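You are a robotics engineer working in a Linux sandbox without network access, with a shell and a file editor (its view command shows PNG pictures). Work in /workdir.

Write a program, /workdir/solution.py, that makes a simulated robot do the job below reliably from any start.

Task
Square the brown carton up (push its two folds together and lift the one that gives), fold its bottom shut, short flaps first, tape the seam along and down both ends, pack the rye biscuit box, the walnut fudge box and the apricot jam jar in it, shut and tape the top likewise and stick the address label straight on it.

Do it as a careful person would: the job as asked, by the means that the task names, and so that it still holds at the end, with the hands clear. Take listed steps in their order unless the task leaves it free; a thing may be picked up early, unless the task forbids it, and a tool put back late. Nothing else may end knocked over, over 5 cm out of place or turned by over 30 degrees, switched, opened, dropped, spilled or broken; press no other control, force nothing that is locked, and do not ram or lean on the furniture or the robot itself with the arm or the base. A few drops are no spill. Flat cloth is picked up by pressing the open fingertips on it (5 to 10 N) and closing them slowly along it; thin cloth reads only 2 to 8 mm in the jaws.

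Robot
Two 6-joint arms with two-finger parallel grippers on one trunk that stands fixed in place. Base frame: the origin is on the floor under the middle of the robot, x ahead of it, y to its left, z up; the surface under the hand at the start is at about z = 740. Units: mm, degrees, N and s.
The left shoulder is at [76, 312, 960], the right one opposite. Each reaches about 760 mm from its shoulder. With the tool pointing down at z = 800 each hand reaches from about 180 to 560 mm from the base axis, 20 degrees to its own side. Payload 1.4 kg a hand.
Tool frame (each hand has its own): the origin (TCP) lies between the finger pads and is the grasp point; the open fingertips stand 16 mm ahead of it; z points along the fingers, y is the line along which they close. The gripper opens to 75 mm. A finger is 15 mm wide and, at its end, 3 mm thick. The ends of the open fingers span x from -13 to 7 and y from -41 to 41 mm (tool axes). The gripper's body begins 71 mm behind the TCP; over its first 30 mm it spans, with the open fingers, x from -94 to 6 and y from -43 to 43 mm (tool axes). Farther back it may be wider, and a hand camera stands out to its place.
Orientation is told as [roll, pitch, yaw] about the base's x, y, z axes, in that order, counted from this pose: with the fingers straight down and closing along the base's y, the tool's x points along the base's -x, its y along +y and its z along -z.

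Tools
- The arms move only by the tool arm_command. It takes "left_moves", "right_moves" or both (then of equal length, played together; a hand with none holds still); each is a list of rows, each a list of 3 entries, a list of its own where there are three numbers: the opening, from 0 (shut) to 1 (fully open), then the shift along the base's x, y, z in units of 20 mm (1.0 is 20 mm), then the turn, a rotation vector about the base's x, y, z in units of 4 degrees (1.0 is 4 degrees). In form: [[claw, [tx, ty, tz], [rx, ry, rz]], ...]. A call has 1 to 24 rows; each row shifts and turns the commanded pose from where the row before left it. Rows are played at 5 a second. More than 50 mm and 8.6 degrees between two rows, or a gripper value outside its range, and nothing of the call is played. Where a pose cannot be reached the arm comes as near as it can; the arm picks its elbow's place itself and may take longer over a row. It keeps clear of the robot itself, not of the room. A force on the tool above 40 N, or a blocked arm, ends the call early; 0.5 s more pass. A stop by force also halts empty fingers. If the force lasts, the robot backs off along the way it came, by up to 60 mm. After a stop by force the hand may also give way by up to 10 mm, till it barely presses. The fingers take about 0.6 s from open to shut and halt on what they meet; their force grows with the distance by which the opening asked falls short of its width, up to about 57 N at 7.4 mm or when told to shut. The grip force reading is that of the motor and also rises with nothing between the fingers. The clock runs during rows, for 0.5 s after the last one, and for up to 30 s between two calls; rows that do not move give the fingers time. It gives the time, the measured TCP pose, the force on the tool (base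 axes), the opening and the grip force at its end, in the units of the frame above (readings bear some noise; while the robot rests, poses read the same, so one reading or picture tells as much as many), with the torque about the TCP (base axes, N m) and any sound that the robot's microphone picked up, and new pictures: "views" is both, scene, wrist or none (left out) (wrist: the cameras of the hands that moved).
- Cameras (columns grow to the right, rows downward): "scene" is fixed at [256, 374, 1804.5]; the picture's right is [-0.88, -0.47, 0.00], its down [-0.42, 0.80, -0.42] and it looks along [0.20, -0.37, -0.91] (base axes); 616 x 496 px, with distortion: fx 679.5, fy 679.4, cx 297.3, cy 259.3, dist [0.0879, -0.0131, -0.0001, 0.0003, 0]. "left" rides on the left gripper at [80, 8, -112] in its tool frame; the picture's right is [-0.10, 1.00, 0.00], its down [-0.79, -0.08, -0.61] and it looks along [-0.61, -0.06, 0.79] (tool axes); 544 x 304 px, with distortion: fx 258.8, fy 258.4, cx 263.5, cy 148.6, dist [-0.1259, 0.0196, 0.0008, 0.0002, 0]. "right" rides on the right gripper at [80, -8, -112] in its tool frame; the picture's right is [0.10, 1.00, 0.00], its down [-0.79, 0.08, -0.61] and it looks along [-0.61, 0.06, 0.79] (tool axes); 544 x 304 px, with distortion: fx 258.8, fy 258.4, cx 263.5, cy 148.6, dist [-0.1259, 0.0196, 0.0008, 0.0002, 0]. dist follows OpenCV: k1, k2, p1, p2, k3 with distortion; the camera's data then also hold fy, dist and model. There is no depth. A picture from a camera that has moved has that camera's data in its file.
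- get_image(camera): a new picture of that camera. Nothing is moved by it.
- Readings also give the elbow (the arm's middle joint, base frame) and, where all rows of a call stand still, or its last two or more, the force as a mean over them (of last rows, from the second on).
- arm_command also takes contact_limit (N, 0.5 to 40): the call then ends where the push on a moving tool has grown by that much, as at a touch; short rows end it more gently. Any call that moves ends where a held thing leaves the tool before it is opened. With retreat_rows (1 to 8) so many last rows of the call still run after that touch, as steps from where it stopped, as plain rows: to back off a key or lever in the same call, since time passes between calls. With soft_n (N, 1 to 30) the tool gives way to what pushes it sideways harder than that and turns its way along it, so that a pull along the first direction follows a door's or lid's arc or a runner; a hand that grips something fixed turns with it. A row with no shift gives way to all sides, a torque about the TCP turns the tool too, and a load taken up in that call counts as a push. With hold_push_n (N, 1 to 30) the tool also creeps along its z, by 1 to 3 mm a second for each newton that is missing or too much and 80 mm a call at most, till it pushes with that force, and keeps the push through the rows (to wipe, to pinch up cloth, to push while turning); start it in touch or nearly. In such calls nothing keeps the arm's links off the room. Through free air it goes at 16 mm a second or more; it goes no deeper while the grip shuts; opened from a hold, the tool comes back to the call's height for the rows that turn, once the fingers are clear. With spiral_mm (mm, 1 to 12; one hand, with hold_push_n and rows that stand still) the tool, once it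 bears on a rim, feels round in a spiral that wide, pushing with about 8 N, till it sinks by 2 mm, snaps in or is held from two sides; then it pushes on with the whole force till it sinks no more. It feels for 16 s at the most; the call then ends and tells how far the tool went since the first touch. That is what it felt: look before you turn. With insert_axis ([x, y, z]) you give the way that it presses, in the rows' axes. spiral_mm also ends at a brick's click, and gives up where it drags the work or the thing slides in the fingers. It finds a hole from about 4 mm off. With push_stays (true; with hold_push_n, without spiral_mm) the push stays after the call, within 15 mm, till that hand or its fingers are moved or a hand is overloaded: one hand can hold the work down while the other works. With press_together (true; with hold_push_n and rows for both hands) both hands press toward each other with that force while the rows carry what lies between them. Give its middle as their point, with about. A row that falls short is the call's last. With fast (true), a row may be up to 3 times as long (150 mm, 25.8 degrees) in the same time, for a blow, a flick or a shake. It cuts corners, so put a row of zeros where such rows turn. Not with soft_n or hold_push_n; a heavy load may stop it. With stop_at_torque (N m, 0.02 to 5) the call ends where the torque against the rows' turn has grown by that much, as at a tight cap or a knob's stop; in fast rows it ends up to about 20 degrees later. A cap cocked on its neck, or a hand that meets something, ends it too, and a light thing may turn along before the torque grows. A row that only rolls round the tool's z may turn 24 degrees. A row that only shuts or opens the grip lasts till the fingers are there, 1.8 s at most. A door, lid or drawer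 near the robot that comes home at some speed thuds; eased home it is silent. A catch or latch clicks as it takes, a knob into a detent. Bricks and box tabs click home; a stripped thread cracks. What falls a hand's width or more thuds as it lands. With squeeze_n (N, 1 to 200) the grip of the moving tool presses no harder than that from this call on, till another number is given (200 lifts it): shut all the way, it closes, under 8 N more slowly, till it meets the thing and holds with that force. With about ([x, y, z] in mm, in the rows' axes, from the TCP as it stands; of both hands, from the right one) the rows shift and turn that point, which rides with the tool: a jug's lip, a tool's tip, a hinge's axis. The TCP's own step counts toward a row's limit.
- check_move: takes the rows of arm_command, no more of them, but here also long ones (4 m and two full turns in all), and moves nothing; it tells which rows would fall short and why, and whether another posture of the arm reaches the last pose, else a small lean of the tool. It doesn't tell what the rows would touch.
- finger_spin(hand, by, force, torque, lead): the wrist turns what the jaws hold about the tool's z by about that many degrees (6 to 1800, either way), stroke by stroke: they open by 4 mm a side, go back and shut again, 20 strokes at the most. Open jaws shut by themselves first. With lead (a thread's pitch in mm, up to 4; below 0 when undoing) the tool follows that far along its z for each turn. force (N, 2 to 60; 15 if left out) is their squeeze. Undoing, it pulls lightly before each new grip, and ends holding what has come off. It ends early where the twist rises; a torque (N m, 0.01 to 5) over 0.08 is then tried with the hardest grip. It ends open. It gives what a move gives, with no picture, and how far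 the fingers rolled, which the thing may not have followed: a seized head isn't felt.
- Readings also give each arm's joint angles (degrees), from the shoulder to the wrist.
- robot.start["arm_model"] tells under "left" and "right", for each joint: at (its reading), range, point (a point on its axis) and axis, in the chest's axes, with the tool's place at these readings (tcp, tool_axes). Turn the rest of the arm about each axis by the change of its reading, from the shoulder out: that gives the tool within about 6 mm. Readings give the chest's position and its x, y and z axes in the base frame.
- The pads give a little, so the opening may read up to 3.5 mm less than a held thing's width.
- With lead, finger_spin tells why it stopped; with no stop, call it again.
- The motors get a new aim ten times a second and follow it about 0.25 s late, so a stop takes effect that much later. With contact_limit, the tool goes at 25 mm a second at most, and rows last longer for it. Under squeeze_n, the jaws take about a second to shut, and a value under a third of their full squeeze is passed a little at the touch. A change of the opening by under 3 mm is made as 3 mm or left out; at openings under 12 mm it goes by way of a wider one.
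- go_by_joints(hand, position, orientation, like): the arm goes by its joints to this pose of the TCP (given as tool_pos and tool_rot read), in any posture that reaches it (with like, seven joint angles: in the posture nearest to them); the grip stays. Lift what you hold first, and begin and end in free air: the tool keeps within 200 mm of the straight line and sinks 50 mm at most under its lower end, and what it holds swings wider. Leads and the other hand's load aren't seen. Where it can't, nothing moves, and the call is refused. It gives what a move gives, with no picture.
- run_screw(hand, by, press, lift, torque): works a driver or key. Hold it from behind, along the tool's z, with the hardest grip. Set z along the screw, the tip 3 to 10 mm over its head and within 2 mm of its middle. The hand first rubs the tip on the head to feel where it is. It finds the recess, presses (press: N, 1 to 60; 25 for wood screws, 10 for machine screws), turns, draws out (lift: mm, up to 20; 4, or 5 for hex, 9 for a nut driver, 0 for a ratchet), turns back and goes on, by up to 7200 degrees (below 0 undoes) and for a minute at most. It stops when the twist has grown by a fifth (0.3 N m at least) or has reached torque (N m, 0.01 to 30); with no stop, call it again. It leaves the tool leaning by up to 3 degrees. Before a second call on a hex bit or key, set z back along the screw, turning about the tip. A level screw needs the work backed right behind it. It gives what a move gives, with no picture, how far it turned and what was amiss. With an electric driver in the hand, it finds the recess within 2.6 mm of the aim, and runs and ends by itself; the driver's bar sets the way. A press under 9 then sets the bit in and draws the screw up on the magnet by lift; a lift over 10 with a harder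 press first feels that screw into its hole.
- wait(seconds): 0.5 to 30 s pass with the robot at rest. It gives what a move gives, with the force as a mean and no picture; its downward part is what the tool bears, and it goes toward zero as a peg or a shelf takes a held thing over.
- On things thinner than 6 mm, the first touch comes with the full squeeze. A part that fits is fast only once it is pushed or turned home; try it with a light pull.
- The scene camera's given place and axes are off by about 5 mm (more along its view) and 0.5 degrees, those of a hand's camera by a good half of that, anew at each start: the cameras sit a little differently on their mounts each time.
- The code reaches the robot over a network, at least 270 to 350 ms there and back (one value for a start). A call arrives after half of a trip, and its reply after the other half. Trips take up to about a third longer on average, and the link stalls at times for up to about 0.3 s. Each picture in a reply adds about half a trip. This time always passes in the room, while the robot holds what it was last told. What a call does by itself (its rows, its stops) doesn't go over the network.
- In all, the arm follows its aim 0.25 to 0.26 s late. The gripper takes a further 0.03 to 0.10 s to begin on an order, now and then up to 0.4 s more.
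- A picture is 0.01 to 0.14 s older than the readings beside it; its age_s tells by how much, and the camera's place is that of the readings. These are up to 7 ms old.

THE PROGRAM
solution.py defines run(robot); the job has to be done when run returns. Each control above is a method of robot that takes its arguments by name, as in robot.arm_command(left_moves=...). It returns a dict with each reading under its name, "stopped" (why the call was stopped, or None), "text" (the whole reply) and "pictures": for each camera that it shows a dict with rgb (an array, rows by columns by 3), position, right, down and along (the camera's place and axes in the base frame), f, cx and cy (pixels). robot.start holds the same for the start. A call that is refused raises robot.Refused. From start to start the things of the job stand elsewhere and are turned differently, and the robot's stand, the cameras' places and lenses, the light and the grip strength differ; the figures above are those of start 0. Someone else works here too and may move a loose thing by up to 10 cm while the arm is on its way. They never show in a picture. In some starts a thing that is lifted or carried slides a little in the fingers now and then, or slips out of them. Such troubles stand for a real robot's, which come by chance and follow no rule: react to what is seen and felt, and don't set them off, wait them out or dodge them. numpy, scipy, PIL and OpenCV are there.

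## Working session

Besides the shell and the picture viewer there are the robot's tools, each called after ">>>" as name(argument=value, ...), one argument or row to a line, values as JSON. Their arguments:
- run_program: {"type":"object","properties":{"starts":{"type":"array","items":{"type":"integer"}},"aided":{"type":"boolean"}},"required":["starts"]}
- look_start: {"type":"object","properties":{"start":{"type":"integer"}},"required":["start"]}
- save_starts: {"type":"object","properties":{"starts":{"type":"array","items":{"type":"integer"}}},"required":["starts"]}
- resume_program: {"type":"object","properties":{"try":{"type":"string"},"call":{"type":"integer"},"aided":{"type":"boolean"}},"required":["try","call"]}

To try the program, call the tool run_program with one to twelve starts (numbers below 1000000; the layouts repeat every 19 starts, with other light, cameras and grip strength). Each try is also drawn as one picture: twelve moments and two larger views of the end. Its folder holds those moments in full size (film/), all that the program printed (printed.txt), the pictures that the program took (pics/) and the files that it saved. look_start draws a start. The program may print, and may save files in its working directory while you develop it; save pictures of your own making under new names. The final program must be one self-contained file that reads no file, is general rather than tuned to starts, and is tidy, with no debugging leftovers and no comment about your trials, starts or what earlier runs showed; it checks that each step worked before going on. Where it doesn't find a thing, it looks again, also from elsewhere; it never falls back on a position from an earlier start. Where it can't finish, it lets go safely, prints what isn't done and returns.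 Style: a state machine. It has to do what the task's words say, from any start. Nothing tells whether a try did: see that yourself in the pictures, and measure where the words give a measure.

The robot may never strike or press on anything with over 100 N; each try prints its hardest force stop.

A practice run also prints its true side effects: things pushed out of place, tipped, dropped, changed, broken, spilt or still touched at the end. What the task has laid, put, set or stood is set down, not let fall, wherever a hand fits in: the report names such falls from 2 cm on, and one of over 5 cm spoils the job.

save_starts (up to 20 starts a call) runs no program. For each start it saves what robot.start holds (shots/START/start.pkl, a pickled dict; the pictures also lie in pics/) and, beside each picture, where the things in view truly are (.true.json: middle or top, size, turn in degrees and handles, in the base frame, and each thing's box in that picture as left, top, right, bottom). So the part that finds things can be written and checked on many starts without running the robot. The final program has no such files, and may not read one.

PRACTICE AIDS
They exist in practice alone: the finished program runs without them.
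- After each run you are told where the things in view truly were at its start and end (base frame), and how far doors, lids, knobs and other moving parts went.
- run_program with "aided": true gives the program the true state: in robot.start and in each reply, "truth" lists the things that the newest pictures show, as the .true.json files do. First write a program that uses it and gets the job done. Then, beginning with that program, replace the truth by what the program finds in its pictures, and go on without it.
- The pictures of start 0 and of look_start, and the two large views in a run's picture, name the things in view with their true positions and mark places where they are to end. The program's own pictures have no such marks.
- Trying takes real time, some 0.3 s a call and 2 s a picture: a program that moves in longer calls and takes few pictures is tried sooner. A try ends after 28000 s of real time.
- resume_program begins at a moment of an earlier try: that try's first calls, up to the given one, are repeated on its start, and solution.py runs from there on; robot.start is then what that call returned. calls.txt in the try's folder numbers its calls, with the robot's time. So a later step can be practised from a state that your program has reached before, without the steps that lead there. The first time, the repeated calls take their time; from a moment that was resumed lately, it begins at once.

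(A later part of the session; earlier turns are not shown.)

```bash
cd /workdir && sed -n 640,1000p src/d_job.py
```

```text
        self.set_flaps(near, far, -8, -8)
        return 'pick_goods' if self.end == 'top' else 'fold_short'

    def fold_short(self):
        """Creases the near flap, folds the far one, lays the near one down and leaves the right hand on both."""
        arms = self.arms
        self.view_carton((8, 8, 6, 6, 3, 3, 5, 5))
        rim = self.rim()
        if norm(rim.middle[:2] - self.place[:2]) > 45 and self.tries['begun', 'fold_short'] < 6:
            return 'place_carton'
        left, right = self.world[self.end][6:]
        for hand, pose in rim.folding_near(0, 24).items():
            self.travel(hand, pose)
        self.check_there(self.end, *HANDS)
        arms.together([rim.folding_near(0, 2)], step=6, learn=.7)
        for angles in ((6, 14), (24, 34), (46, 58), (76, 94)):
            arms.together([rim.folding_near(angle) for angle in angles], step=8, learn=.5)
        arms.untrim()
        arms.move(left=[rim.on_near(angle, effort=ramp(angle, 50, 95)) for angle in (75, 55, 40)]
                  + [rim.behind_near(16, 30), rim.behind_near(12)], step=12, learn=.7)
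        arms.move(right=rim.on_far(0, 60, 0, 27), step=12, learn=.7)
        arms.together([rim.folding_far(0, 8), rim.folding_far(0, 2)], step=4, learn=.6)
        for angles in ((6, 14), (24, 34), (46, 58), (76, 92)):
            arms.together([rim.folding_far(angle) for angle in angles], step=8, learn=.3)
        arms.untrim()
        arms.move(left=[rim.behind_near(12), rim.behind_near(12, 35), rim.on_creased(45, 6)],
                  right=rim.folding_far(92)['right'], step=12, learn=.7)
        arms.move(left=[rim.on_creased(angle) for angle in (55, 70, 85, 94)], step=8)
        arms.move(right=[rim.on_far(90, 63, -32, 0, grip) for grip in (.6, .7, .8, .9, 1)], step=6, learn=.6)
        arms.move(right=[rim.fork(-4, 12, 6), rim.fork(-8, 0, 10)], step=6)
        arms.move(left=rim.on_creased(80, 30), step=8)
        self.set_flaps(95, 95, left, right)
        return 'fold_long'

    def look_at_carton(self, spread):
        if not self.look(self.end, spread, self.shots('scene', 'left')):
            raise Trouble('the carton is not to be seen')
        return self.rim()

    def fold_long(self):
        """Bends the left flap over the short ones, and then folds the right one."""
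        arms, rim = self.arms, self.rim()
        arms.move(left=[Pose(rim.at(150, 40, 70), None, .6), rim.pinch_left(-8, .6, 60)], step=20, learn=.6)
        rim = self.look_at_carton((10, 10, 5, 5, 6, 6, 3, 3))
        near, far, left, _ = self.world[self.end][4:]
        if min(near, far) < 80:
            raise Trouble('a short flap is not down')
        arms.move(left=[rim.pinch_left(left, .6, back, 0) for back in (40, 0)], step=10, learn=.6)
        arms.move(left=[Pose(None, None, grip) for grip in (.3, 0, 0, 0)])
        if not 1 < arms.gap('left') < 8:
            raise Trouble('the left flap is not in the fingers')
        for angles in ((0, 10, 20), (30, 40, 48)):
            arms.move(left=[rim.pinch_left(angle) for angle in angles], step=8, swing=4, learn=.6)
        arms.move(left=rim.pinch_left(28), step=8, swing=4)
        arms.jaws('left', .3)
        arms.move(left=[rim.pinch_left(28, .3, 45), Pose(rim.at(130, 105, 75), rim.on_left(0).R, 0),
                        rim.on_left(14, 12)], step=15, learn=.7)
        arms.move(left=[rim.on_left(angle, 1, force) for angle, force in (
            (24, 1), (40, 4), (56, 6), (73, 6), (90, 8))], step=7)
        arms.move(left=rim.on_left(90, 2, 24), step=6)
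        arms.move(right=[rim.fork(40), Pose(rim.at(0, -70, 115), rim.from_right(55)),
                         Pose(rim.at(25, -150, 110), rim.on_right(60).R, 0), rim.on_right(-12, 25)], step=20, learn=.6)
        arms.move(right=rim.on_right(-8), step=6, learn=.6)
        for angles in ((0, 12), (25, 40), (55, 70), (88,)):
            arms.move(right=[rim.on_right(angle) for angle in angles], step=8, learn=.4)
        arms.untrim()
        arms.move(right=rim.on_right(90, force=13), step=6)
        arms.move(left=[rim.on_left(*step) for step in ((90, 2, 5), (65, 2, 2), (40, 8), (35, 35))]
                  + [Pose(rim.at(135, 50, 95), rim.holding(0).R, .8)], step=12, learn=.6)
        self.set_flaps(90, 90, 45, 90)
        return 'hold_flaps'

    def refold(self):
        """Lays the right flap down again after the long flaps have sprung up."""
        arms, rim, (left, right) = self.arms, self.rim(), self.world[self.end][6:]
        self.travel('left', Pose(rim.at(135, 50, 95), rim.holding(0).R, .8))
        self.travel('right', rim.on_right(right - 8, 25))
        arms.move(right=[rim.on_right(angle) for angle in np.linspace(right - 8, 88, 4)], step=8)
        arms.untrim()
        arms.move(right=rim.on_right(90, force=13), step=6)
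        self.set_flaps(90, 90, left, 90)
        return 'hold_flaps'

    def hold_flaps(self):
        """Sets the left hand's open fingers on both long flaps, which frees the right hand."""
        arms, rim = self.arms, self.look_at_carton((6, 6, 3, 3, 3, 3, 8, 2))
        arms.move(left=[rim.holding(z, 0, o) for z, o in ((80, 28), (52, 20))], step=12, learn=.7)
        arms.move(left=[rim.holding(*step) for step in ((42, 1, 11), (30, 4, 4), (16, 7, 0), (2, 18, 0))], step=6)
        arms.move(right=[rim.on_right(90, 5, 0), rim.on_right(85, 70, 0)], step=12)
        if arms.pose('left').p[2] > rim.holding(10).p[2]:
            raise Trouble('the long flaps do not go down')
        self.set_flaps(90, 90, 89, 89)
        return 'fetch_gun'

    # ------------------------------------------------------------ taping

    def gun_room(self, places):
        """The room that the gun and the hand that turns it have at these places, and the hand's best pitch."""
        blocks = self.world.blocks('gun')
        middles = np.array([roller + GUN_BALLS[:, :3] @ axes.T for roller, axes in map(lying_gun, places)])
        clear = (distances(middles, blocks + [PLATFORM]) - GUN_BALLS[:, 3]).min(1)

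        def merit(pitch):
            steps = [{'right': gun_pinch(place, pitch, lift, .7)} for place in places[::3] for lift in (0, 70)]
            return room(steps, blocks, enough=12) - abs(pitch) / 10

        spare, pitch = max((merit(pitch), pitch) for pitch in (0, 15, 30, -15))
        return min(spare, clear[1:].min() + 4), pitch

    def choose_rest(self, home):
        """Where the gun is to lie between its uses, turned so that the hand can take it as taping needs."""
        blocks = self.world.blocks('gun')

        def merit(place):
            held = [{'right': gun_grip(*lying_gun(place, lift), .7)} for lift in (0, 120)]
            spare = min(room(held, blocks, enough=12), place[0] - self.table_edge() - 30)
            if spare > -5:
                spare = min(spare, self.gun_room(gun_turning(home, place))[0])
            return spare - norm((place - home) / (25, 25, 25))

        steps = product((-60, -20, 30), (-70, -20, 20), (45, 65, 85))
        best = max((home * (1, 1, 0) + step for step in steps), key=merit)
        return max([best] + [best + sign * step for step in np.diag((20., 20, 10)) for sign in (1, -1)], key=merit)

    def grip_gun(self, pose_at):
        """Comes down on the handle and takes it with the hardest grip."""
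        arms = self.arms
        self.travel('right', pose_at(75))
        arms.move(right=pose_at(40), step=15, learn=.8)
        self.check_there('gun', 'right')
        if arms.move(right=pose_at(0), step=5, contact_limit=14):
            raise Trouble('the fingers came down on the tape gun')
        arms.move(right=pose_at(0), learn=.8)
        arms.move(right=[pose_at(0)._replace(grip=grip) for grip in (.5, .3, 0, 0, 0)], squeeze_n=200)
        if not 15 < arms.gap('right') < 30:
            raise Trouble('the handle of the tape gun is not in the fingers')

    def lay_gun(self, place):
        """Turns the gun on the table into that place."""
        arms, start = self.arms, self.world['gun']
        way = gun_turning(start, place)
        pitch = self.gun_room(way)[1]
        self.grip_gun(lambda lift: gun_pinch(start, pitch, lift, .7))
        if self.gun_home is None:
            self.gun_home = start
        arms.move(right=[gun_pinch(at, pitch, 18) for at in way], step=10, swing=5, learn=.5)
        arms.move(right=gun_pinch(place, pitch, 2), step=5)
        arms.jaws('right', .7)
        self.world.put('gun', place, 1)
        arms.move(right=gun_pinch(place, pitch, 80, .7), step=15)

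    def turn_gun(self):
        place = self.look_for('gun')
        self.gun_rest = self.choose_rest(place)
        self.lay_gun(self.gun_rest)
        return 'spread'

    def return_gun(self):
        off = self.look_for('gun') - self.gun_home
        if norm(off[:2]) < 18 and abs(off[2]) < 12:
            self.tick('put the tape gun back')
            return 'take_label'
        self.tries['returned'] += 1
        if self.tries['returned'] > MOST_FAILURES:
            return 'take_label'
        self.lay_gun(self.gun_home)
        return 'return_gun'

    def fetch_gun(self):
        arms, place = self.arms, self.look_for('gun')
        if norm(place - self.gun_rest) > 25:
            self.lay_gun(self.gun_rest)
            place = self.look_for('gun')
        self.grip_gun(lambda lift: gun_grip(*lying_gun(place, lift), .7))
        self.world.forget('gun')
        arms.load['right'] = gun_balls()
        arms.move(right=gun_grip(*lying_gun(place, 170)), step=15)
        return 'tape'

    def look_at_roller(self):
        """By how much the roller is off the place that the hand's reading gives, in the gun's axes."""
        view = self.world.shoot('left')
        self.world.loosen(self.end, (3, 3, 1.5, 1, 1, 1, 1, 1))
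        self.world.observe(view, [self.end])
        roller, axes = held_gun(self.arms.pose('right'))
        slips = np.array(list(product(range(-14, 31), [0], range(-32, 33))))

        def tape_at(lengths, widths):
            points = slips[:, None] + np.array(list(product(lengths, [-8], widths)))
            return view.share('roll', roller + points @ axes.T)

        lengths, widths = range(-24, 5, 4), range(-22, 23, 4)
        match = tape_at(lengths, widths) - tape_at(lengths, (-31, -27, 27, 31)) - tape_at((9, 12, 15), widths) / 2
        slip = slips[match.argmax()] if match.max() > .3 else None
        if (slip is None or abs(slip[2]) > 24) and self.tries['failed', 'tape', self.end] < 2:
            raise Trouble('the tape gun has slipped in the fingers')
        return vec(8, 0, 0) if slip is None else slip

    def tape(self):
        """Runs the tape up the far wall, along the seam and down the near wall, and cuts it there."""
        arms, rim, slip = self.arms, self.rim(), np.zeros(3)

        def along(steps, shares=(0, .7, 0), **options):
            arms.move(right=[rim.taping(*step, slip=slip) for step in steps], **options)
            roller, axes = held_gun(arms.pose('right'))
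            miss = (rim.at(steps[-1][0], 0, steps[-1][1]) - roller - axes @ slip) @ rim.axes
            arms.trim['right'] = at_most(arms.trim['right'] + rim.way(*miss * shares), 22)

        def unroll(*stretches, **options):
            """Tells whether the tape came off the roll over each of the stretches, in one piece."""
            whole = True
            for steps in stretches:
                arms.heard = ''
                along(steps, **options)
                whole &= 'rip' in arms.heard and 'snap' not in arms.heard
            return whole

        self.travel('right', rim.taping(-140, 50, 12))
        along([(-137, 28, 12)], (.8, .8, .8), step=10)
        slip, rim = self.look_at_roller(), self.rim()
        along([(-135, -15, 12)], (.7, .7, .7), step=12)
        along([(-128, -58, 12)], (.6, .8, .6), step=8)
        along(TAPE_START[:1], step=4, rest=2)
        along(TAPE_START[1:2], step=4)
        whole = unroll(TAPE_START[2:6], shares=(0, 1, 0), step=5) & unroll(TAPE_START[6:8], step=6)
        if not unroll(TAPE_START[8:], step=8):
            raise Trouble('the tape did not unroll')
        arms.untrim('left')
        arms.move(left=[rim.holding(30), Pose(rim.holding(80).p + rim.way(35, 30, 0)), rim.holding_aside(45)],
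                  step=15, learn=.8)
        arms.move(left=[rim.holding_aside(8), rim.holding_aside(3, 16)], step=6)
        whole &= unroll(TAPE_END[:1], TAPE_END[1:2], TAPE_END[2:4], TAPE_END[4:8], TAPE_END[8:], step=7, swing=5)
        arms.heard = ''
        along(TAPE_CUT, step=6, swing=4)
        along([(145, -50, 36)], step=15)
        arms.shift('left', rim.way(0, 70, 60), step=15)
        self.park('left')
        along([(155, 60, 25)], step=15)
        self.taped = whole and 'snap' in arms.heard
        return 'put_gun_down'

    def set_gun_down(self):
        arms, place = self.arms, self.gun_rest
        if arms.load['right']:
            self.travel('right', gun_grip(*lying_gun(place, 130)))
            arms.move(right=gun_grip(*lying_gun(place, 60)), step=15, learn=.8)
            arms.move(right=gun_grip(*lying_gun(place, -4)), step=5, rest=1, contact_limit=13)
            arms.untrim('right')
            arms.move(right=arms.pose('right')._replace(grip=0))
            arms.jaws('right', .7)
            arms.load['right'] = ()
            arms.move(right=gun_grip(*lying_gun(place, 100), .7), step=15)
        self.world.put('gun', place, 1)

    def put_gun_down(self):
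        self.set_gun_down()
        return 'check_seam'

    def regrip_gun(self):
        """Lays the gun down to take it afresh, while the left hand goes on holding the flaps."""
        arms, rim = self.arms, self.rim()
        self.set_gun_down()
        if norm(arms.pose('left').p - rim.holding(2).p) < 25:
            return 'fetch_gun'
        arms.shift('left', Z * 70, step=15)
        return 'check_seam'

    def check_seam(self):
        """Looks whether the flaps stay shut; if the strip did not come off whole, another one is laid."""
        self.view_carton((8, 8, 3, 3, 1, 1, 8, 8))
        rim, taped, self.taped = self.rim(), self.taped, False
        if min(self.world[self.end][6:]) < 64:
            raise Trouble('the flaps sprang open again')
        self.tries['taped', self.end] += 1
        if not taped and self.tries['taped', self.end] < 3:
            self.set_flaps(90, 90, 90, 90)
            self.travel('left', rim.holding(50))
            self.arms.move(left=[rim.holding(10), rim.holding(2, 18)], step=6)
            return 'fetch_gun'
        self.set_flaps(90, 90, 90, 90)
        self.tick(f'fold and tape the {self.end}')
        return 'turn_over' if self.end == 'bottom' else 'return_gun'

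    # ------------------------------------------------------------ turning over and packing

    def swing_over(self, start, end, height):
        """Lifts the carton between two fingertips off its middle, so that it swings a quarter turn, and sets it down.

        start and end are each a rim, the fingertips' place along its seam and their height.
        """
        arms, (rim, s, z), (goal, end_s, end_z) = self.arms, start, end
        arms.together([rim.between(s, z, 22)], step=15, learn=.9)
        arms.together([rim.between(s, z), rim.between(s, z, 0, 18)], step=5, rest=1)
        arms.together([rim.between(s, height, 0, 18, .45)], step=6, rest=2)
        arms.together([goal.between(end_s + 30 * np.sign(s), height, 0, 18, .45)], step=10)
        arms.together([goal.between(end_s, end_z, 0, 18)], step=6)
        arms.together([goal.between(end_s, end_z), goal.between(end_s, end_z, 25)], step=8)

    def turning_place(self):
        """Where the carton can be turned over, as near as can be to its next place."""
        self.place = self.choose_place('top')
        blocks = self.world.blocks(*CARTONS)

        def merit(shift):
            goal = Rim('top', *(self.place + shift))
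            clear = distances(scatter(MODELS['top'](*(self.place + shift), 0, 0, 0, 0, 0)), blocks).min()
            spare = room([goal.between(8, 843, 25), goal.between(-29, 886, 25)], blocks, enough=15)
            return min(spare, clear - 20) - norm(shift) / 8

        return Rim('top', *(self.place + max(product((0, -20, -40), (0, 20, 40, 60, -20), (0,)), key=merit)))

    def leave_upright(self, rim):
        self.arms.together([rim.between(0, 960, 40)], step=20)
        self.world.forget(*CARTONS)
        self.world.put('top', (*rim.middle[:2], rim.seam, 0, 0, 0, 0, 0), 1)
        return 'place_carton'

    def turn_over(self):
        """Swings the carton onto its far end wall, and from there onto its bottom."""
        rim, goal = self.rim(), self.turning_place()
        for hand, pose in rim.between(45, 940, 40).items():
            self.travel(hand, pose)
        self.check_there(self.end, *HANDS)
        self.swing_over((rim, 45, 860), (goal, -29, 886), 945)
        self.end = 'top'
        self.swing_over((goal, 8, 843), (goal, 0, 838), 900)
        return self.leave_upright(goal)

    def set_upright(self):
        """Swings the carton onto its bottom where it has come to lie on an end wall."""
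        goal, (x, y, opening) = self.turning_place(), self.world['carton on end']
        rim = Rim('top', x, y, goal.seam + wrap(opening - goal.seam, 180))
        s = 46 * cos(opening - rim.seam)
        for hand, pose in rim.between(s, 940, 40).items():
            self.travel(hand, pose)
        self.check_there('carton on end', *HANDS)
        self.end = 'top'
        self.swing_over((rim, s, 843), (goal, 0, 838), 900)
        return self.leave_upright(goal)

    def goods_stance(self, name, places, leans=(0,)):
        """The most room that the left hand can have on one of the goods at these places, and how it stands for it."""
        blocks = self.world.blocks(name)

        def merit(swing, lean):
            azimuth = wrap(places[0][2] + swing)
            steps = [{'left': goods_grip(name, place, swing, lean, lift)} for place in places for lift in (0, 80)]
            return room(steps, blocks, enough=15) - abs(azimuth + 10) / 45 - lean / 15 - (lean * sin(azimuth)) ** 2 / 50

        swings = np.arange(-90, 91, 15) - places[0][2] if name == JAR else (0, 180)
        return max((merit(*stance), *stance) for stance in product(swings, leans))

    def grip_goods(self, name, *stance):
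        """Comes down on one of the goods and takes it; gives its place."""
        arms, world, place = self.arms, self.world, self.world[name]
        self.travel('left', goods_grip(name, place, *stance, 80))
        if not self.look(name, (4, 4, 3), self.shots('left', 'scene')):
            self.look_for(name)
            self.travel('left', goods_grip(name, place, *stance, 80))
        off = vec(*(world[name] - place)[:2], 0 if name == JAR else wrap(world[name][2] - place[2], 180))
        if norm(off) > 15:
```

```bash
cd /workdir && cat src/b_eyes.py; ls -d */ | head -30; ls -d tries/144* 2>/dev/null | head -20
```

```text
# ---------------------------------------------------------------- the cameras

# How much a pixel looks like each stuff, from its lightness, red over blue and purple over green,
# all as logarithms and counted from the table's.
STUFFS = {
    'card': lambda l, r, p: (ramp(r, .14, .28) * ramp(r, 1.25, 1) * ramp(p, -.42, -.26) * ramp(p, .45, .25)
                             * ramp(l, -2.4, -1.9)),
    'blue': lambda l, r, p: ramp(r, -.13, -.3) * ramp(l, -1.9, -1.5),
    'yellow': lambda l, r, p: ramp(r, .3, .55) * ramp(p, -.2, -.36),
    'gold': lambda l, r, p: ramp(r, .12, .3) * ramp(p, .1, -.05),
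    'roll': lambda l, r, p: ramp(r, .45, .7) * ramp(p, .55, .3),
    'red': lambda l, r, p: ramp(r, .25, .45) * ramp(p, .25, .45),
    'dark': lambda l, r, p: ramp(l, -.35, -.6) * ramp(r, .12, 0),
    'white': lambda l, r, p: ramp(l, -.35, 0) * ramp(r, .22, .1),
}
EDGES = [(k, np.roll([0, i, j], k)) for k in range(3) for i in (1, -1) for j in (1, -1)]
FINGERTIPS = np.array([[7, 38.8, 16], [7, -38.8, 16]])
PLAN_STEP = 4
PLAN = np.moveaxis(np.mgrid[100:900:PLAN_STEP, -760:760:PLAN_STEP], 0, -1)  # the table as a grid of places


class View:
    """A picture, its camera, and the arms' readings when it was taken.

    tints collects the table's colour in that camera's pictures.
    """

    def __init__(self, camera, picture, readings, tints, load=0):
        self.camera, self.readings = camera, readings
        self.play = (.5, .02) if camera == 'scene' else vec(.8, .25) * max(1, load / 3.5 - 1)
        self.told = Pose(vec(*picture['position']), np.column_stack([picture[k] for k in ('right', 'down', 'along')]))
        self.eye, self.R = self.told[:2]
        self.K = np.array([[picture['f'], 0, picture['cx']],
                           [0, picture.get('fy', picture['f']), picture['cy']], [0, 0, 1.]])
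        self.dist = vec(*picture.get('dist', [0] * 5))
        self.rgb = np.asarray(picture['rgb'])
        self.hands, self.hidden, self.maps = readings, [], {}
        self.smooth = cv2.GaussianBlur(self.rgb.astype(np.float32), (0, 0), .8) + 6
        red, green, blue = np.moveaxis(np.log(self.smooth), -1, 0)
        colour = np.stack([np.log(self.smooth.mean(2)), red - blue, red + blue - 2 * green], -1)
        tints.append(self.table_colour(colour))
        usual = np.median(tints, 0)
        self.colour = (colour - usual - X * np.clip(tints[-1][0] - usual[0], -.25, .25)).astype(np.float32)

    def table_colour(self, colour):
        grid = np.mgrid[200:700:8, -600:600:8].reshape(2, -1).T
        uv = self.project(np.column_stack([grid, np.full(len(grid), TABLE)]))
        uv = uv[self.inside(uv)].astype(int)
        seen = colour[uv[:, 1], uv[:, 0]] if len(uv) > 300 else colour.reshape(-1, 3)
        light = seen[seen[:, 0] > np.percentile(seen[:, 0], 90) - .6]
        if (light[:, 0] < 5.52).mean() > .1:
            light = light[light[:, 0] < 5.52]
        return np.median(light[light[:, 1] < np.percentile(light[:, 1], 12) + .2], 0)

    def inside(self, uv, border=1):
        return ((uv > border) & (uv < vec(*self.rgb.shape[1::-1]) - 1 - border)).all(-1)

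    def project(self, points):
        local = (points - self.eye) @ self.R
        x, y = np.moveaxis(local[..., :2] / np.maximum(local[..., 2:], 1e-3), -1, 0)
        k1, k2, p1, p2, k3 = self.dist
        r = np.minimum(x * x + y * y, 3)
        bent = np.stack([x * k + 2 * p1 * x * y + p2 * (r + 2 * x * x),
                         y * k + 2 * p2 * x * y + p1 * (r + 2 * y * y)], -1)
        return np.where((r < 3)[..., None], bent * np.diag(self.K)[:2] + self.K[:2, 2], -1e4)

    def rays(self, uv):
        flat = cv2.undistortPointsIter(uv.reshape(-1, 1, 2), self.K, self.dist, None, None, (3, 20, 1e-7))
        rays = np.column_stack([flat.reshape(-1, 2), np.ones(len(flat))]) @ self.R.T
        return rays / norm(rays)[:, None]

    def like(self, stuff):
        if stuff not in self.maps:
            self.maps[stuff] = STUFFS[stuff](*np.moveaxis(self.colour, -1, 0)).astype(np.float32)
        return self.maps[stuff]

    @staticmethod
    def sample(image, uv):
        uv = uv.astype(np.float32)
        return cv2.remap(image, uv[..., 0], uv[..., 1], cv2.INTER_LINEAR, borderMode=cv2.BORDER_REPLICATE)

    def share(self, stuff, points):
        """How much the picture looks like that stuff at the points, as a mean over each row of them."""
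        return self.sample(self.like(stuff), self.project(points)).mean(-1)

    def uncovered(self, blocks):
        """1 where the picture shows none of the blocks."""
        mask = np.ones(self.rgb.shape[:2], np.uint8)
        signs = np.array([(i, j, k) for i in (1, -1) for j in (1, -1) for k in (1, -1)])
        for b in blocks:
            local = (b.mid + (signs * b.half) @ b.axes.T - self.eye) @ self.R
            if local[:, 2].max() > 15:
                uv = local[:, :2] / np.maximum(local[:, 2:], 15) * np.diag(self.K)[:2] + self.K[:2, 2]
                cv2.fillConvexPoly(mask, cv2.convexHull(uv.astype(np.int32)), 0)
        return mask.astype(np.float32)

    def plan(self, image, height, covers=()):
        """The image as seen from straight above at that height, and where it is valid."""
        uv = self.project(np.dstack([PLAN, np.full(PLAN.shape[:2], height)]))
        valid = self.inside(uv) * self.sample(self.uncovered(self.hidden + list(covers)), uv)
        return self.sample(image, uv), valid.astype(np.float32)

    def cast(self, rays, blocks):
        """The first block that each ray meets (-1 for none), how far off it is and its normal there."""
        mid, axes, half = stacked(blocks)
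        origin = np.einsum('bi,bij->bj', self.eye - mid, axes)
        way = (rays @ axes.transpose(1, 0, 2).reshape(3, -1)).reshape(len(rays), -1, 3)
        way = np.where(np.abs(way) < 1e-9, 1e-9, way)
        near, far = -origin / way - half / np.abs(way), -origin / way + half / np.abs(way)
        depth = near.max(2)
        depth = np.where((depth < far.min(2)) & (depth > 0), depth, 1e9)
        first, each = depth.argmin(1), np.arange(len(rays))
        normal = axes[first, :, near[each, first].argmax(1)]
        return np.where(depth[each, first] < 1e9, first, -1), depth[each, first], normal

    def outline(self, blocks):
        """Samples on the edges that show: their block, place on it, outward normal and the stuff behind."""
        samples = []
        for i, b in enumerate(blocks):
            scale = self.K[0, 0] / max(norm(b.mid - self.eye), 60)
            for k, middle in EDGES if b.stuff in STUFFS else ():
                count = min(int(2 * b.half[k] * scale / 7 + .5), 24)
                samples += [(i, k, *(middle + np.eye(3)[k] * ((2 * j + 1) / count - 1))) for j in range(count)]
        samples = np.array(samples).reshape(-1, 5)
        owner, along, place = samples[:, 0].astype(int), samples[:, 1].astype(int), samples[:, 2:]
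        points = points_on(blocks, owner, place)
        uv, depth = self.project(points), norm(points - self.eye)
        tangent = self.project(points + stacked(blocks)[1][owner, :, along]) - uv
        keep = self.inside(uv, 3) & (norm(tangent) * depth / self.K[0, 0] > .3)
        owner, place, uv, depth, tangent = (a[keep] for a in (owner, place, uv, depth, tangent))
        if not len(owner):
            return owner, place, uv, owner
        normal = tangent[:, ::-1] * (1, -1) / norm(tangent)[:, None]
        everything = blocks + self.hidden
        (a, depth_a, face_a), (b, depth_b, face_b) = (
            self.cast(self.rays(uv + s * .25 * normal), everything) for s in (-1, 1))
        flip = depth_b < depth_a
        normal[flip] *= -1
        a, b = np.where(flip, b, a), np.where(flip, a, b)
        stuffs = np.array([each.stuff for each in everything] + [''])
        mine = ((a == owner) | (b == owner)) & (np.abs(np.minimum(depth_a, depth_b) - depth) < 4)
        shows = (np.abs(depth_a - depth_b) > 3) | (np.abs((face_a * face_b).sum(1)) < .8) | (stuffs[a] != stuffs[b])
        keep = mine & shows & (stuffs[a] == stuffs[owner])
        return owner[keep], place[keep], normal[keep], stuffs[b][keep]

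    def evidence(self, uv, normal, inner, outer, reach):
        """For each sample and half pixel along its normal: how much an edge of its kind shows there."""
        steps = np.arange(-reach - 3, reach + 3.1, .5)[None, :, None]
        tangent = normal[:, ::-1] * (1, -1)
        lines = [uv[:, None] + steps * normal[:, None] + k * tangent[:, None] for k in (-2, 0, 2)]

        def read(image):
            return sum(self.sample(image, line) for line in lines) / 3

        rgb = read(self.smooth)
        change = rgb[:, 8:-4] - rgb[:, 4:-8]
        red, green, blue = np.moveaxis(2 * change / (rgb[:, 8:-4] + rgb[:, 4:-8]), -1, 0)
        slope = np.sqrt((red + green + blue) ** 2 / 9 + 1.5 * (red - blue) ** 2 + .7 * (red + blue - 2 * green) ** 2)
        steep = norm(change)
        peak = ramp(steep / (cv2.dilate(steep, np.ones((1, 7), np.uint8)) + 1e-6), .75, 1)
        edge = peak * slope ** 2 / (slope ** 2 + .11 ** 2)
        for stuff in set(inner):
            like = read(self.like(stuff))
            within, beyond = np.maximum(like[:, 1:-11], like[:, 3:-9]), like[:, 12:]
            fits = np.where((outer == stuff)[:, None], .6 * np.maximum(beyond, .4), 1 - .8 * beyond)
            edge = np.where((inner == stuff)[:, None], edge * within * fits, edge)
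        return edge * self.inside(lines[1][:, 6:-6], 2)


def points_on(blocks, owner, place):
    mid, axes, half = stacked(blocks)
    return mid[owner] + np.einsum('nij,nj->ni', axes[owner], place * half[owner])


def fit_edges(view, model, mean, cov, random):
    """Fits the edges of model(x) to the picture, from many starts and from coarse to fine.

    Gives x, its covariance, and for each edge sample its block and whether it was found.
    """
    root, size = np.linalg.cholesky(cov), len(mean)
    best = np.zeros(size)
    for stage in range(3):
        x = mean + root @ best
        blocks = model(x)
        owner, place, normal, outer = view.outline(blocks)
        if not len(owner):
            return mean, cov, owner, owner > 0
        uv = view.project(points_on(blocks, owner, place))
        nudged = [view.project(points_on(model(x + .01 * column), owner, place)) for column in root.T]
        slopes = np.clip(np.column_stack([((near - uv) * normal).sum(1) * 100 for near in nudged]), -99, 99)
        spread = np.percentile(norm(slopes), 80)
        reach = int(np.clip(spread * .6 / stage, 5, 14) if stage else np.clip(2.5 * spread, 6, 60))
        edge = view.evidence(uv, normal, np.array([b.stuff for b in blocks])[owner], outer, reach)
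        steps, each = np.arange(-reach, reach + .1, .5), np.arange(len(owner))
        tries = best + np.vstack([np.zeros(size), random.normal(size=(40, size)) * (.2 / stage if stage else 1)])

        def under(table, shifts):
            column = np.clip(np.rint((shifts + reach) * 2).astype(int), 0, len(steps) - 1)
            return table[each, column] * (np.abs(shifts) <= reach)

        for blur in [s for s in (9, 6, 4, 4, 2.5, 2.5, 1.6, 1.6, 1, 1, 1) if s <= reach / 2.5]:
            mass, moment = (gaussian_filter1d(e, 2 * blur, mode='constant') * blur * 2.1 for e in (edge, edge * steps))
            shifts = (tries - best) @ slopes.T
            near = under(mass, shifts)
            weight = near / (near + .3) / (2.5 * max(blur / 2, 1)) ** 2
            information = (slopes.T * weight[:, None]) @ slopes + np.eye(size)
            pull = (weight * (under(moment / (mass + 1e-6), shifts) - shifts)) @ slopes - tries
            tries = tries + np.linalg.solve(information, pull[..., None])[..., 0]
        near = under(mass, (tries - best) @ slopes.T)
        winner = np.argmax(np.log(np.minimum(near, 1) + .3).sum(1) / 3 - (tries ** 2).sum(1) / 2)
        best = tries[winner]
    return mean + root @ best, root @ np.linalg.inv(information[winner]) @ root.T, owner, near[winner] > .3


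def looking(hand, eye, target, roll):
    """The tool pose that puts the hand's camera at eye and shows the target just past the fingertips."""
    side = SIDE[hand]
    camera = frame(vec(-.43, -.04 * side, .93), x=vec(-.1 * side, 1, 0))
    along = unit(target - eye)
    R = rot(along, roll) @ frame(along, x=np.cross(along, Z + .01 * X)) @ camera.T
    return Pose(eye - R @ vec(80, 8 * side, -112), R)


# ---------------------------------------------------------------- what is in the room

LONG, WIDE, FLAP = 101., 77., 75.  # from the carton's middle to its hinges; the flaps' length
RIM = {'bottom': 922., 'top': 848.}  # height of the long hinges with that end up
GOODS = {'rye biscuit box': (115, 55, 40), 'walnut fudge box': (105, 52, 36), 'apricot jam jar': (54, 54, 50)}
RYE, FUDGE, JAR = GOODS
COLOURS = {RYE: 'blue', FUDGE: 'yellow', JAR: 'yellow'}
ROLLER = vec(141.5, -50.5, 0)  # from the middle of the gun
HANDLE = vec(-175, 33.5, -5)  # where the hand holds the gun, from the roller
GUN = drum((38, 8, 2), 54, 49, 'roll') + [block((-83, -17, 0), (138, 21, 28), 'red')]
LABEL = vec(0, -30, 75)  # from the foot of the feeder
LEAFLET = [block((0, 76, 128), (450, 40, 305), 'white', rot(X, -27)), block((0, 115, 30), (430, 160, 60), 'white')]


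def standing(blocks):
    return lambda x, y, yaw: moved(blocks, vec(x, y, TABLE), rot(Z, yaw))


def carton(skew, upper, lower):
    """Walls and flaps about the carton's middle, in the axes: near end, left side, up.

    The flaps come in the order near, far, left, right; None leaves them out.
    """
    across = vec(sin(skew), cos(skew), 0)
    blocks = []
    walls = ((X * LONG, across * WIDE, 4), (-X * LONG, across * WIDE, 4),
             (across * WIDE, X * LONG, 0), (-across * WIDE, X * LONG, 0))
    for i, (mid, half, lower_by) in enumerate(walls):
        out = np.cross(unit(half), Z)
        out *= np.sign(out @ mid)
        height = 53 - lower_by
        blocks.append(sheet(mid - half - Z * height, 2 * half, Z * 2 * height))
        for up, angles in ((Z, upper), (-Z, lower)):
            if angles is not None:
                along = half - unit(half) * 2
                blocks.append(sheet(mid - along + up * height, 2 * along,
                                    FLAP * (up * cos(angles[i]) - out * sin(angles[i]))))
    return blocks


def flat_carton():
    blocks = []
    for mid, height, tilt, length, width in ((0, 1.8, 0, 202, 106), (175, 4.3, 2, 152, 98),
                                             (-24.5, 8, 2, 152, 98), (149, 10.8, 0, 202, 106)):
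        for size in ((length, width, 3.5), (length - 6, width + 2 * FLAP + 1.5, 3.5)):
            blocks.append(block((mid, 0, height), size, 'card', rot(Y, -tilt)))
    return blocks


def seam_axes(seam):
    return np.column_stack([heading(seam), heading(seam - 90), Z])


def lying_carton(x, y, yaw, angle, flap):
    axes = np.column_stack([heading(yaw + 180), Z, heading(yaw - 90)])
    middle = vec(x, y, TABLE + 1) + axes @ vec(-cos(angle), sin(angle), 0) * WIDE
    return moved(carton(angle - 90, (0, 0, flap, 0), (0, 0, 0, 0)), middle, axes)


def upright_carton(end):
    legs = (0, 0, 0, 0) if end == 'bottom' else None
    return lambda x, y, seam, skew, *flaps: moved(
        carton(skew, flaps, legs), vec(x, y, RIM[end] - 53), seam_axes(seam))


def carton_on_end(x, y, opening):
    axes = np.column_stack([Z, heading(opening - 90), heading(opening)])
    return moved(carton(0, (0, 0, 0, 0), (90, 90, 90, 90)), vec(x, y, TABLE + LONG + 2), axes)


MODELS = {
    'flat carton': standing(flat_carton()),
    'lying carton': lying_carton,
    'bottom': upright_carton('bottom'),
    'carton on end': carton_on_end,
    'top': upright_carton('top'),
    RYE: standing([block((0, 0, 19.7), (113.5, 53.5, 39.4), 'blue')]),
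    FUDGE: standing([block((0, 0, 17.7), (103.5, 50.5, 35.4), 'yellow')]),
    JAR: standing(drum((0, 0, 44.5), 25.5, 10, 'gold') + drum((0, 0, 19), 24.5, 38, 'other')),
    'feeder': standing([block((0, 4, 37), (119, 109, 74), 'dark'), block(LABEL, (70, 105, .4), 'white')]),
    'label': lambda x, y, z, azimuth, dip: [block(vec(x, y, z) - heading(azimuth, dip) * 52.5, (70, .4, 105), 'white',
                                                  frame(heading(azimuth, dip), x=heading(azimuth - 90)))],
    'gun': standing(moved(GUN, Z * 29, np.eye(3))),
}
# For the search from above: the least score, the turns to try, and patches
# (stuff, height, middle, size, weight of the rim round it).
PATTERNS = {
    'flat carton': (.5, range(-140, -39, 5), [('card', 10, (75, 0), (350, 256), 1)]),
    'leaflet': (.52, range(-126, -53, 3), [('card', 42, (102, 21), (88, 58), 1), ('card', 46, (-98, 24), (84, 58), 1),
                                           ('card', 130, (-45, 66), (80, 56), .5)]),
    'feeder': (.38, range(-140, -39, 10), [('dark', 65, (0, 4), (120, 110), .5), ('white', 75, (0, -20), (64, 80), 1)]),
    'gun': (.38, range(-60, 91, 6), [('roll', 45, (38, 8), (96, 96), .5), ('red', 56, (38, 8), (52, 52), .5),
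                                     ('red', 35, (-83, -17), (139, 24), .5)]),
    RYE: (.36, range(-180, 0, 10), [('blue', 30, (30, 0), (58, 60), .3), ('blue', 30, (-30, 0), (58, 60), .3),
                                    ('white', 40, (0, 0), (90, 36), .3)]),
    FUDGE: (.3, range(-180, 0, 10), [('yellow', 28, (27, 0), (54, 57), .3), ('yellow', 28, (-27, 0), (54, 57), .3),
                                     ('white', 36, (0, 0), (82, 34), .3)]),
    JAR: (.45, [0], [('gold', 48, (0, 0), (46, 46), 1.5), ('yellow', 48, (0, 0), (42, 42), 1.5)]),
}


def search(view, name, covers=(), was=None):
    """The places at which the picture looks most like that thing, best first; less will do near where it was."""
    least, yaws, patches = PATTERNS[name]
    plans = [view.plan(view.like(stuff), TABLE + height, covers) for stuff, height, *_ in patches]
    half = int(max(norm(np.abs(mid) + vec(*size) / 2) for *_, mid, size, _ in patches) / PLAN_STEP) + 8
    grid = np.moveaxis(np.mgrid[-half:half + 1, -half:half + 1], 0, -1) * PLAN_STEP
    scores = []
    for yaw in yaws:
        score = 1
        for (like, valid), (*_, mid, size, rim_weight) in zip(plans, patches):
            out = (np.abs(grid @ rot(Z, yaw)[:2, :2] - mid) - vec(*size) / 2).max(-1)
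            within, rim = out < 0, (out > 5) & (out < 20)
            kernel = within / within.sum() - rim_weight * rim / rim.sum()
            match = cv2.filter2D(like * valid, -1, kernel.astype(np.float32), borderType=cv2.BORDER_CONSTANT)
            score = score * np.maximum(match, 0) ** (1 / len(patches))
        scores.append(score)
    best, which = np.max(scores, 0), np.argmax(scores, 0)
    if was is not None:
        best = best * np.where(norm(PLAN - was[:2]) < 140, 2.2, 1)
    places = []
    for _ in range(3):
        i, j = np.unravel_index(best.argmax(), best.shape)
        if best[i, j] > least:
            places.append(vec(*PLAN[i, j], yaws[which[i, j]]))
        cv2.circle(best, (int(j), int(i)), 14, 0, -1)
    return places


def search_outline(view, model, state, covers):
    """The state, shifted and turned to where the model's outline covers the most card."""
    height = np.mean([b.mid[2] for b in model(*state)])
    like, valid = view.plan(view.like('card'), height, covers)
    here = np.rint((state[:2] - PLAN[0, 0]) / PLAN_STEP).astype(int)
    best = (0, state)
    for by in range(-32, 33, 8):
        turned = state + by * np.eye(len(state))[2]
        within = 1 - view.plan(view.uncovered(model(*turned)), height)[0]
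        within = cv2.getRectSubPix(within, (161, 161), (float(here[1]), float(here[0])))
        kernel = within - .5 * cv2.dilate(within, np.ones((11, 11)))
        match = cv2.filter2D((2 * like - 1) * valid, -1, kernel, borderType=cv2.BORDER_CONSTANT)
        match = cv2.getRectSubPix(match, (65, 65), (float(here[1]), float(here[0]))) * (1 - abs(by) / 800)
        if match.max() > best[0]:
            turned[:2] += (vec(*np.unravel_index(match.argmax(), match.shape)) - 32) * PLAN_STEP
            best = (match.max(), turned)
    return best[1]


class World:
    """One Gaussian belief about the errors of the cameras and joints and about where the things are."""

    def __init__(self, arms):
        self.arms = arms
        self.random = np.random.default_rng(0)
        self.mean, self.cov, self.slots = np.zeros(0), np.zeros((0, 0)), {}
        self.things, self.fixed = [], []
        self.tints = {camera: [] for camera in ('scene', *HANDS)}
        self.put('scene', np.zeros(6), (5, 5, 8, .5, .5, .5))
        for hand in HANDS:
            self.put(hand, (0, .6, -.7, 1.2, 0, 0), (1, .35, .5, 1, 1.6, 3.5))
            self.put(hand + ' camera', np.zeros(6), (2.5, 2.5, 4, .3, .3, .3))

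    def __getitem__(self, name):
        return self.mean[self.slots[name]]

    def spread(self, name):
        return np.sqrt(np.diag(self.cov)[self.slots[name]])

    def put(self, name, value, spread):
        if name not in self.slots:
            self.slots[name] = np.arange(len(value)) + len(self.mean)
            self.mean, self.cov = np.pad(self.mean, (0, len(value))), np.pad(self.cov, (0, len(value)))
        slot = self.slots[name]
        self.mean[slot] = value
        self.cov[slot, :] = self.cov[:, slot] = 0
        self.cov[slot, slot] = np.square(spread)
        if name in MODELS and name not in self.things:
            self.things.append(name)

    def loosen(self, name, spread):
        slot = self.slots[name]
        self.cov[slot, slot] += np.square(spread)

    def belief(self):
        return self.mean.copy(), self.cov.copy()

    def believe(self, belief):
        size = len(belief[0])
        self.mean[:size], self.cov[:size, :size] = belief
        self.cov[:size, size:] = self.cov[size:, :size] = 0

    def forget(self, *names):
        self.things = [name for name in self.things if name not in names]

    @contextmanager
    def without(self, *names):
        things = self.things
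        self.forget(*names)
        yield
        self.things = things

    def blocks(self, *but):
        return self.fixed + [b for name in self.things if name not in but for b in MODELS[name](*self[name])]

    def shoot(self, camera):
        picture = self.arms.robot.get_image(camera=camera)['pictures'][camera]
        load = norm(self.arms.force(camera)) if camera in HANDS else 0
        return View(camera, picture, {hand: self.arms.reading(hand) for hand in HANDS}, self.tints[camera], load)

    def aim(self, view):
        """Sets the view's camera right; gives how its shift and turn depend on the belief."""
        camera, slopes = view.camera, np.zeros((6, len(self.mean)))
        view.hands = {hand: offset_pose(hand, reading, self[hand])._replace(grip=reading.grip)
                      for hand, reading in view.readings.items()}
        view.hidden = [b for hand in HANDS if hand != camera for b in arm_blocks(hand, view.hands[hand], 14)]
        view.eye, view.R = view.told[:2]
        mount = camera
        if camera in HANDS:
            mount, read, true = camera + ' camera', view.readings[camera], view.hands[camera]
            change = true.R @ read.R.T
            view.eye, view.R = true.p + change @ (view.eye - read.p), change @ view.R
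            view.hidden += arm_blocks(camera, true, 6)[:11]
            points, axes = (part[0] for part in chain(camera, solve(camera, true.p, true.R)[0])[2:])
            slopes[:, self.slots[camera]] = np.vstack([np.radians(np.cross(axes, view.eye - points)).T, axes.T])
        slopes[:, self.slots[mount]] = np.kron(np.eye(2), view.R)
        view.eye, view.R = view.eye + view.R @ self[mount][:3], view.R @ turn(self[mount][3:])
        return slopes

    def update(self, slopes, cov, change, cov_after):
        gain = self.cov @ slopes.T @ np.linalg.inv(cov)
        self.mean = self.mean + gain @ change
        self.cov = self.cov - gain @ (cov - cov_after) @ gain.T

    def observe(self, view, names, trial=False):
        """Refines the belief by the things' edges; gives for each how many were found, and of how many."""
        slopes = np.vstack([self.aim(view)] + [np.eye(len(self.mean))[self.slots[name]] for name in names])
        view.hidden += self.blocks(*names)
        mean = np.concatenate([np.zeros(6)] + [self[name] for name in names])
        cov = slopes @ self.cov @ slopes.T + np.diag(np.r_[np.repeat(view.play, 3) ** 2, np.full(len(mean) - 6, 1e-6)])
        cuts = np.cumsum([6] + [len(self.slots[name]) for name in names])

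        def parts(x):
            return [MODELS[name](*x[a:b]) for name, a, b in zip(names, cuts, cuts[1:])]

        def seen(x):
            back = turn(-x[3:6])
            return moved(sum(parts(x), []), view.eye - back @ (view.eye + x[:3]), back)

        x, cov_after, owner, found = fit_edges(view, seen, mean, cov, self.random)
        if not trial:
            self.update(slopes, cov, x - mean, cov_after)
            view.eye, view.R = view.eye + x[:3], turn(x[3:6]) @ view.R
        whose = np.repeat(np.arange(len(names)), [len(part) for part in parts(x)])[owner]
        return {name: (int(found[whose == i].sum()), int((whose == i).sum())) for i, name in enumerate(names)}

    def count_edges(self, name, views):
        return np.sum([self.observe(view, [name], trial=True)[name] for view in views], 0)

    def locate(self, view, name, spread=(10, 10, 6)):
        """Looks for a thing where it was and wherever it seems to be; tells whether it was found."""
        self.aim(view)
        known = name in self.things
        before = self.belief()
        places = [self[name]] if known else []
        if name in PATTERNS:
            places += search(view, name, self.blocks(name), *places)
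        else:
            places.append(search_outline(view, MODELS[name], self[name], self.blocks(name)))
        best = (4, None)
        for place in places:
            self.put(name, place, spread)
            found, count = self.observe(view, [name], trial=True)[name]
            if found > .3 * count and found > best[0] * 1.1:
                best = (found, place)
        if best[1] is not None:
            self.put(name, best[1], spread)
            self.observe(view, [name])
        elif known:
            self.believe(before)
        else:
            self.forget(name)
        return best[1] is not None

    def touch_table(self, hand):
        """Refines the belief by the fact that the hand's lowest fingertip is on the table."""
        reading = self.arms.reading(hand)
        q = solve(hand, reading.p, reading.R)[0] + self[hand]
        p, R, points, axes = (part[0] for part in chain(hand, q))
        tip = p + R @ tip_corner(R, -Z, reading.grip)
        slopes = np.zeros((1, len(self.mean)))
        slopes[0, self.slots[hand]] = np.radians(np.cross(axes, tip - points)[:, 2])
        miss = TABLE - tip[2] - .07 * self.arms.force(hand)[2]
        if abs(miss) < 5:
            self.update(slopes, slopes @ self.cov @ slopes.T + .2, vec(miss), np.zeros((1, 1)))

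    def measure_fingertips(self, hand, views):
        """Finds how the camera sits on the hand from where the open fingertips show."""
        view, slot = views[0], self.slots[hand + ' camera']
        lightest = np.max([v.colour[..., 0] for v in views], 0)
        for tip in FINGERTIPS:
            slopes = self.aim(view)
            slopes[:, self.slots[hand]] = 0
            point = view.hands[hand].p + view.hands[hand].R @ tip
            uv = view.project(point)
            u, v = np.rint(uv).astype(int) - 16
            window = np.exp(lightest[v:v + 32, u:u + 32])
            low, high = np.percentile(window, (3, 70))
            dark = window < (low + high) / 2
            rows = np.nonzero(dark.sum(1) >= 2)[0]
            if high < 1.6 * low or not 0 < rows[0] < 28:
                continue
            shown = vec(u + np.nonzero(dark[rows[0] + 1])[0].mean(), v + rows[0])
            motions = np.vstack([-np.eye(3), -np.radians(np.cross(np.eye(3), point - view.eye))])
            slopes = (view.project(point + motions) - uv).T @ slopes
            cov = slopes @ self.cov @ slopes.T + .7 * np.eye(2)
            self.update(slopes, cov, shown - uv, np.zeros((2, 2)))

    def settle(self):
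        """Hands the joints' offsets to the arms, and takes the cameras as known from now on."""
        for name in ['scene', *HANDS, *(hand + ' camera' for hand in HANDS)]:
            self.put(name, self[name], 1e-3)
        self.arms.offsets = {hand: self[hand] for hand in HANDS}


dev/
pics/
runs/
shots/
src/
st/
start0/
v/
```

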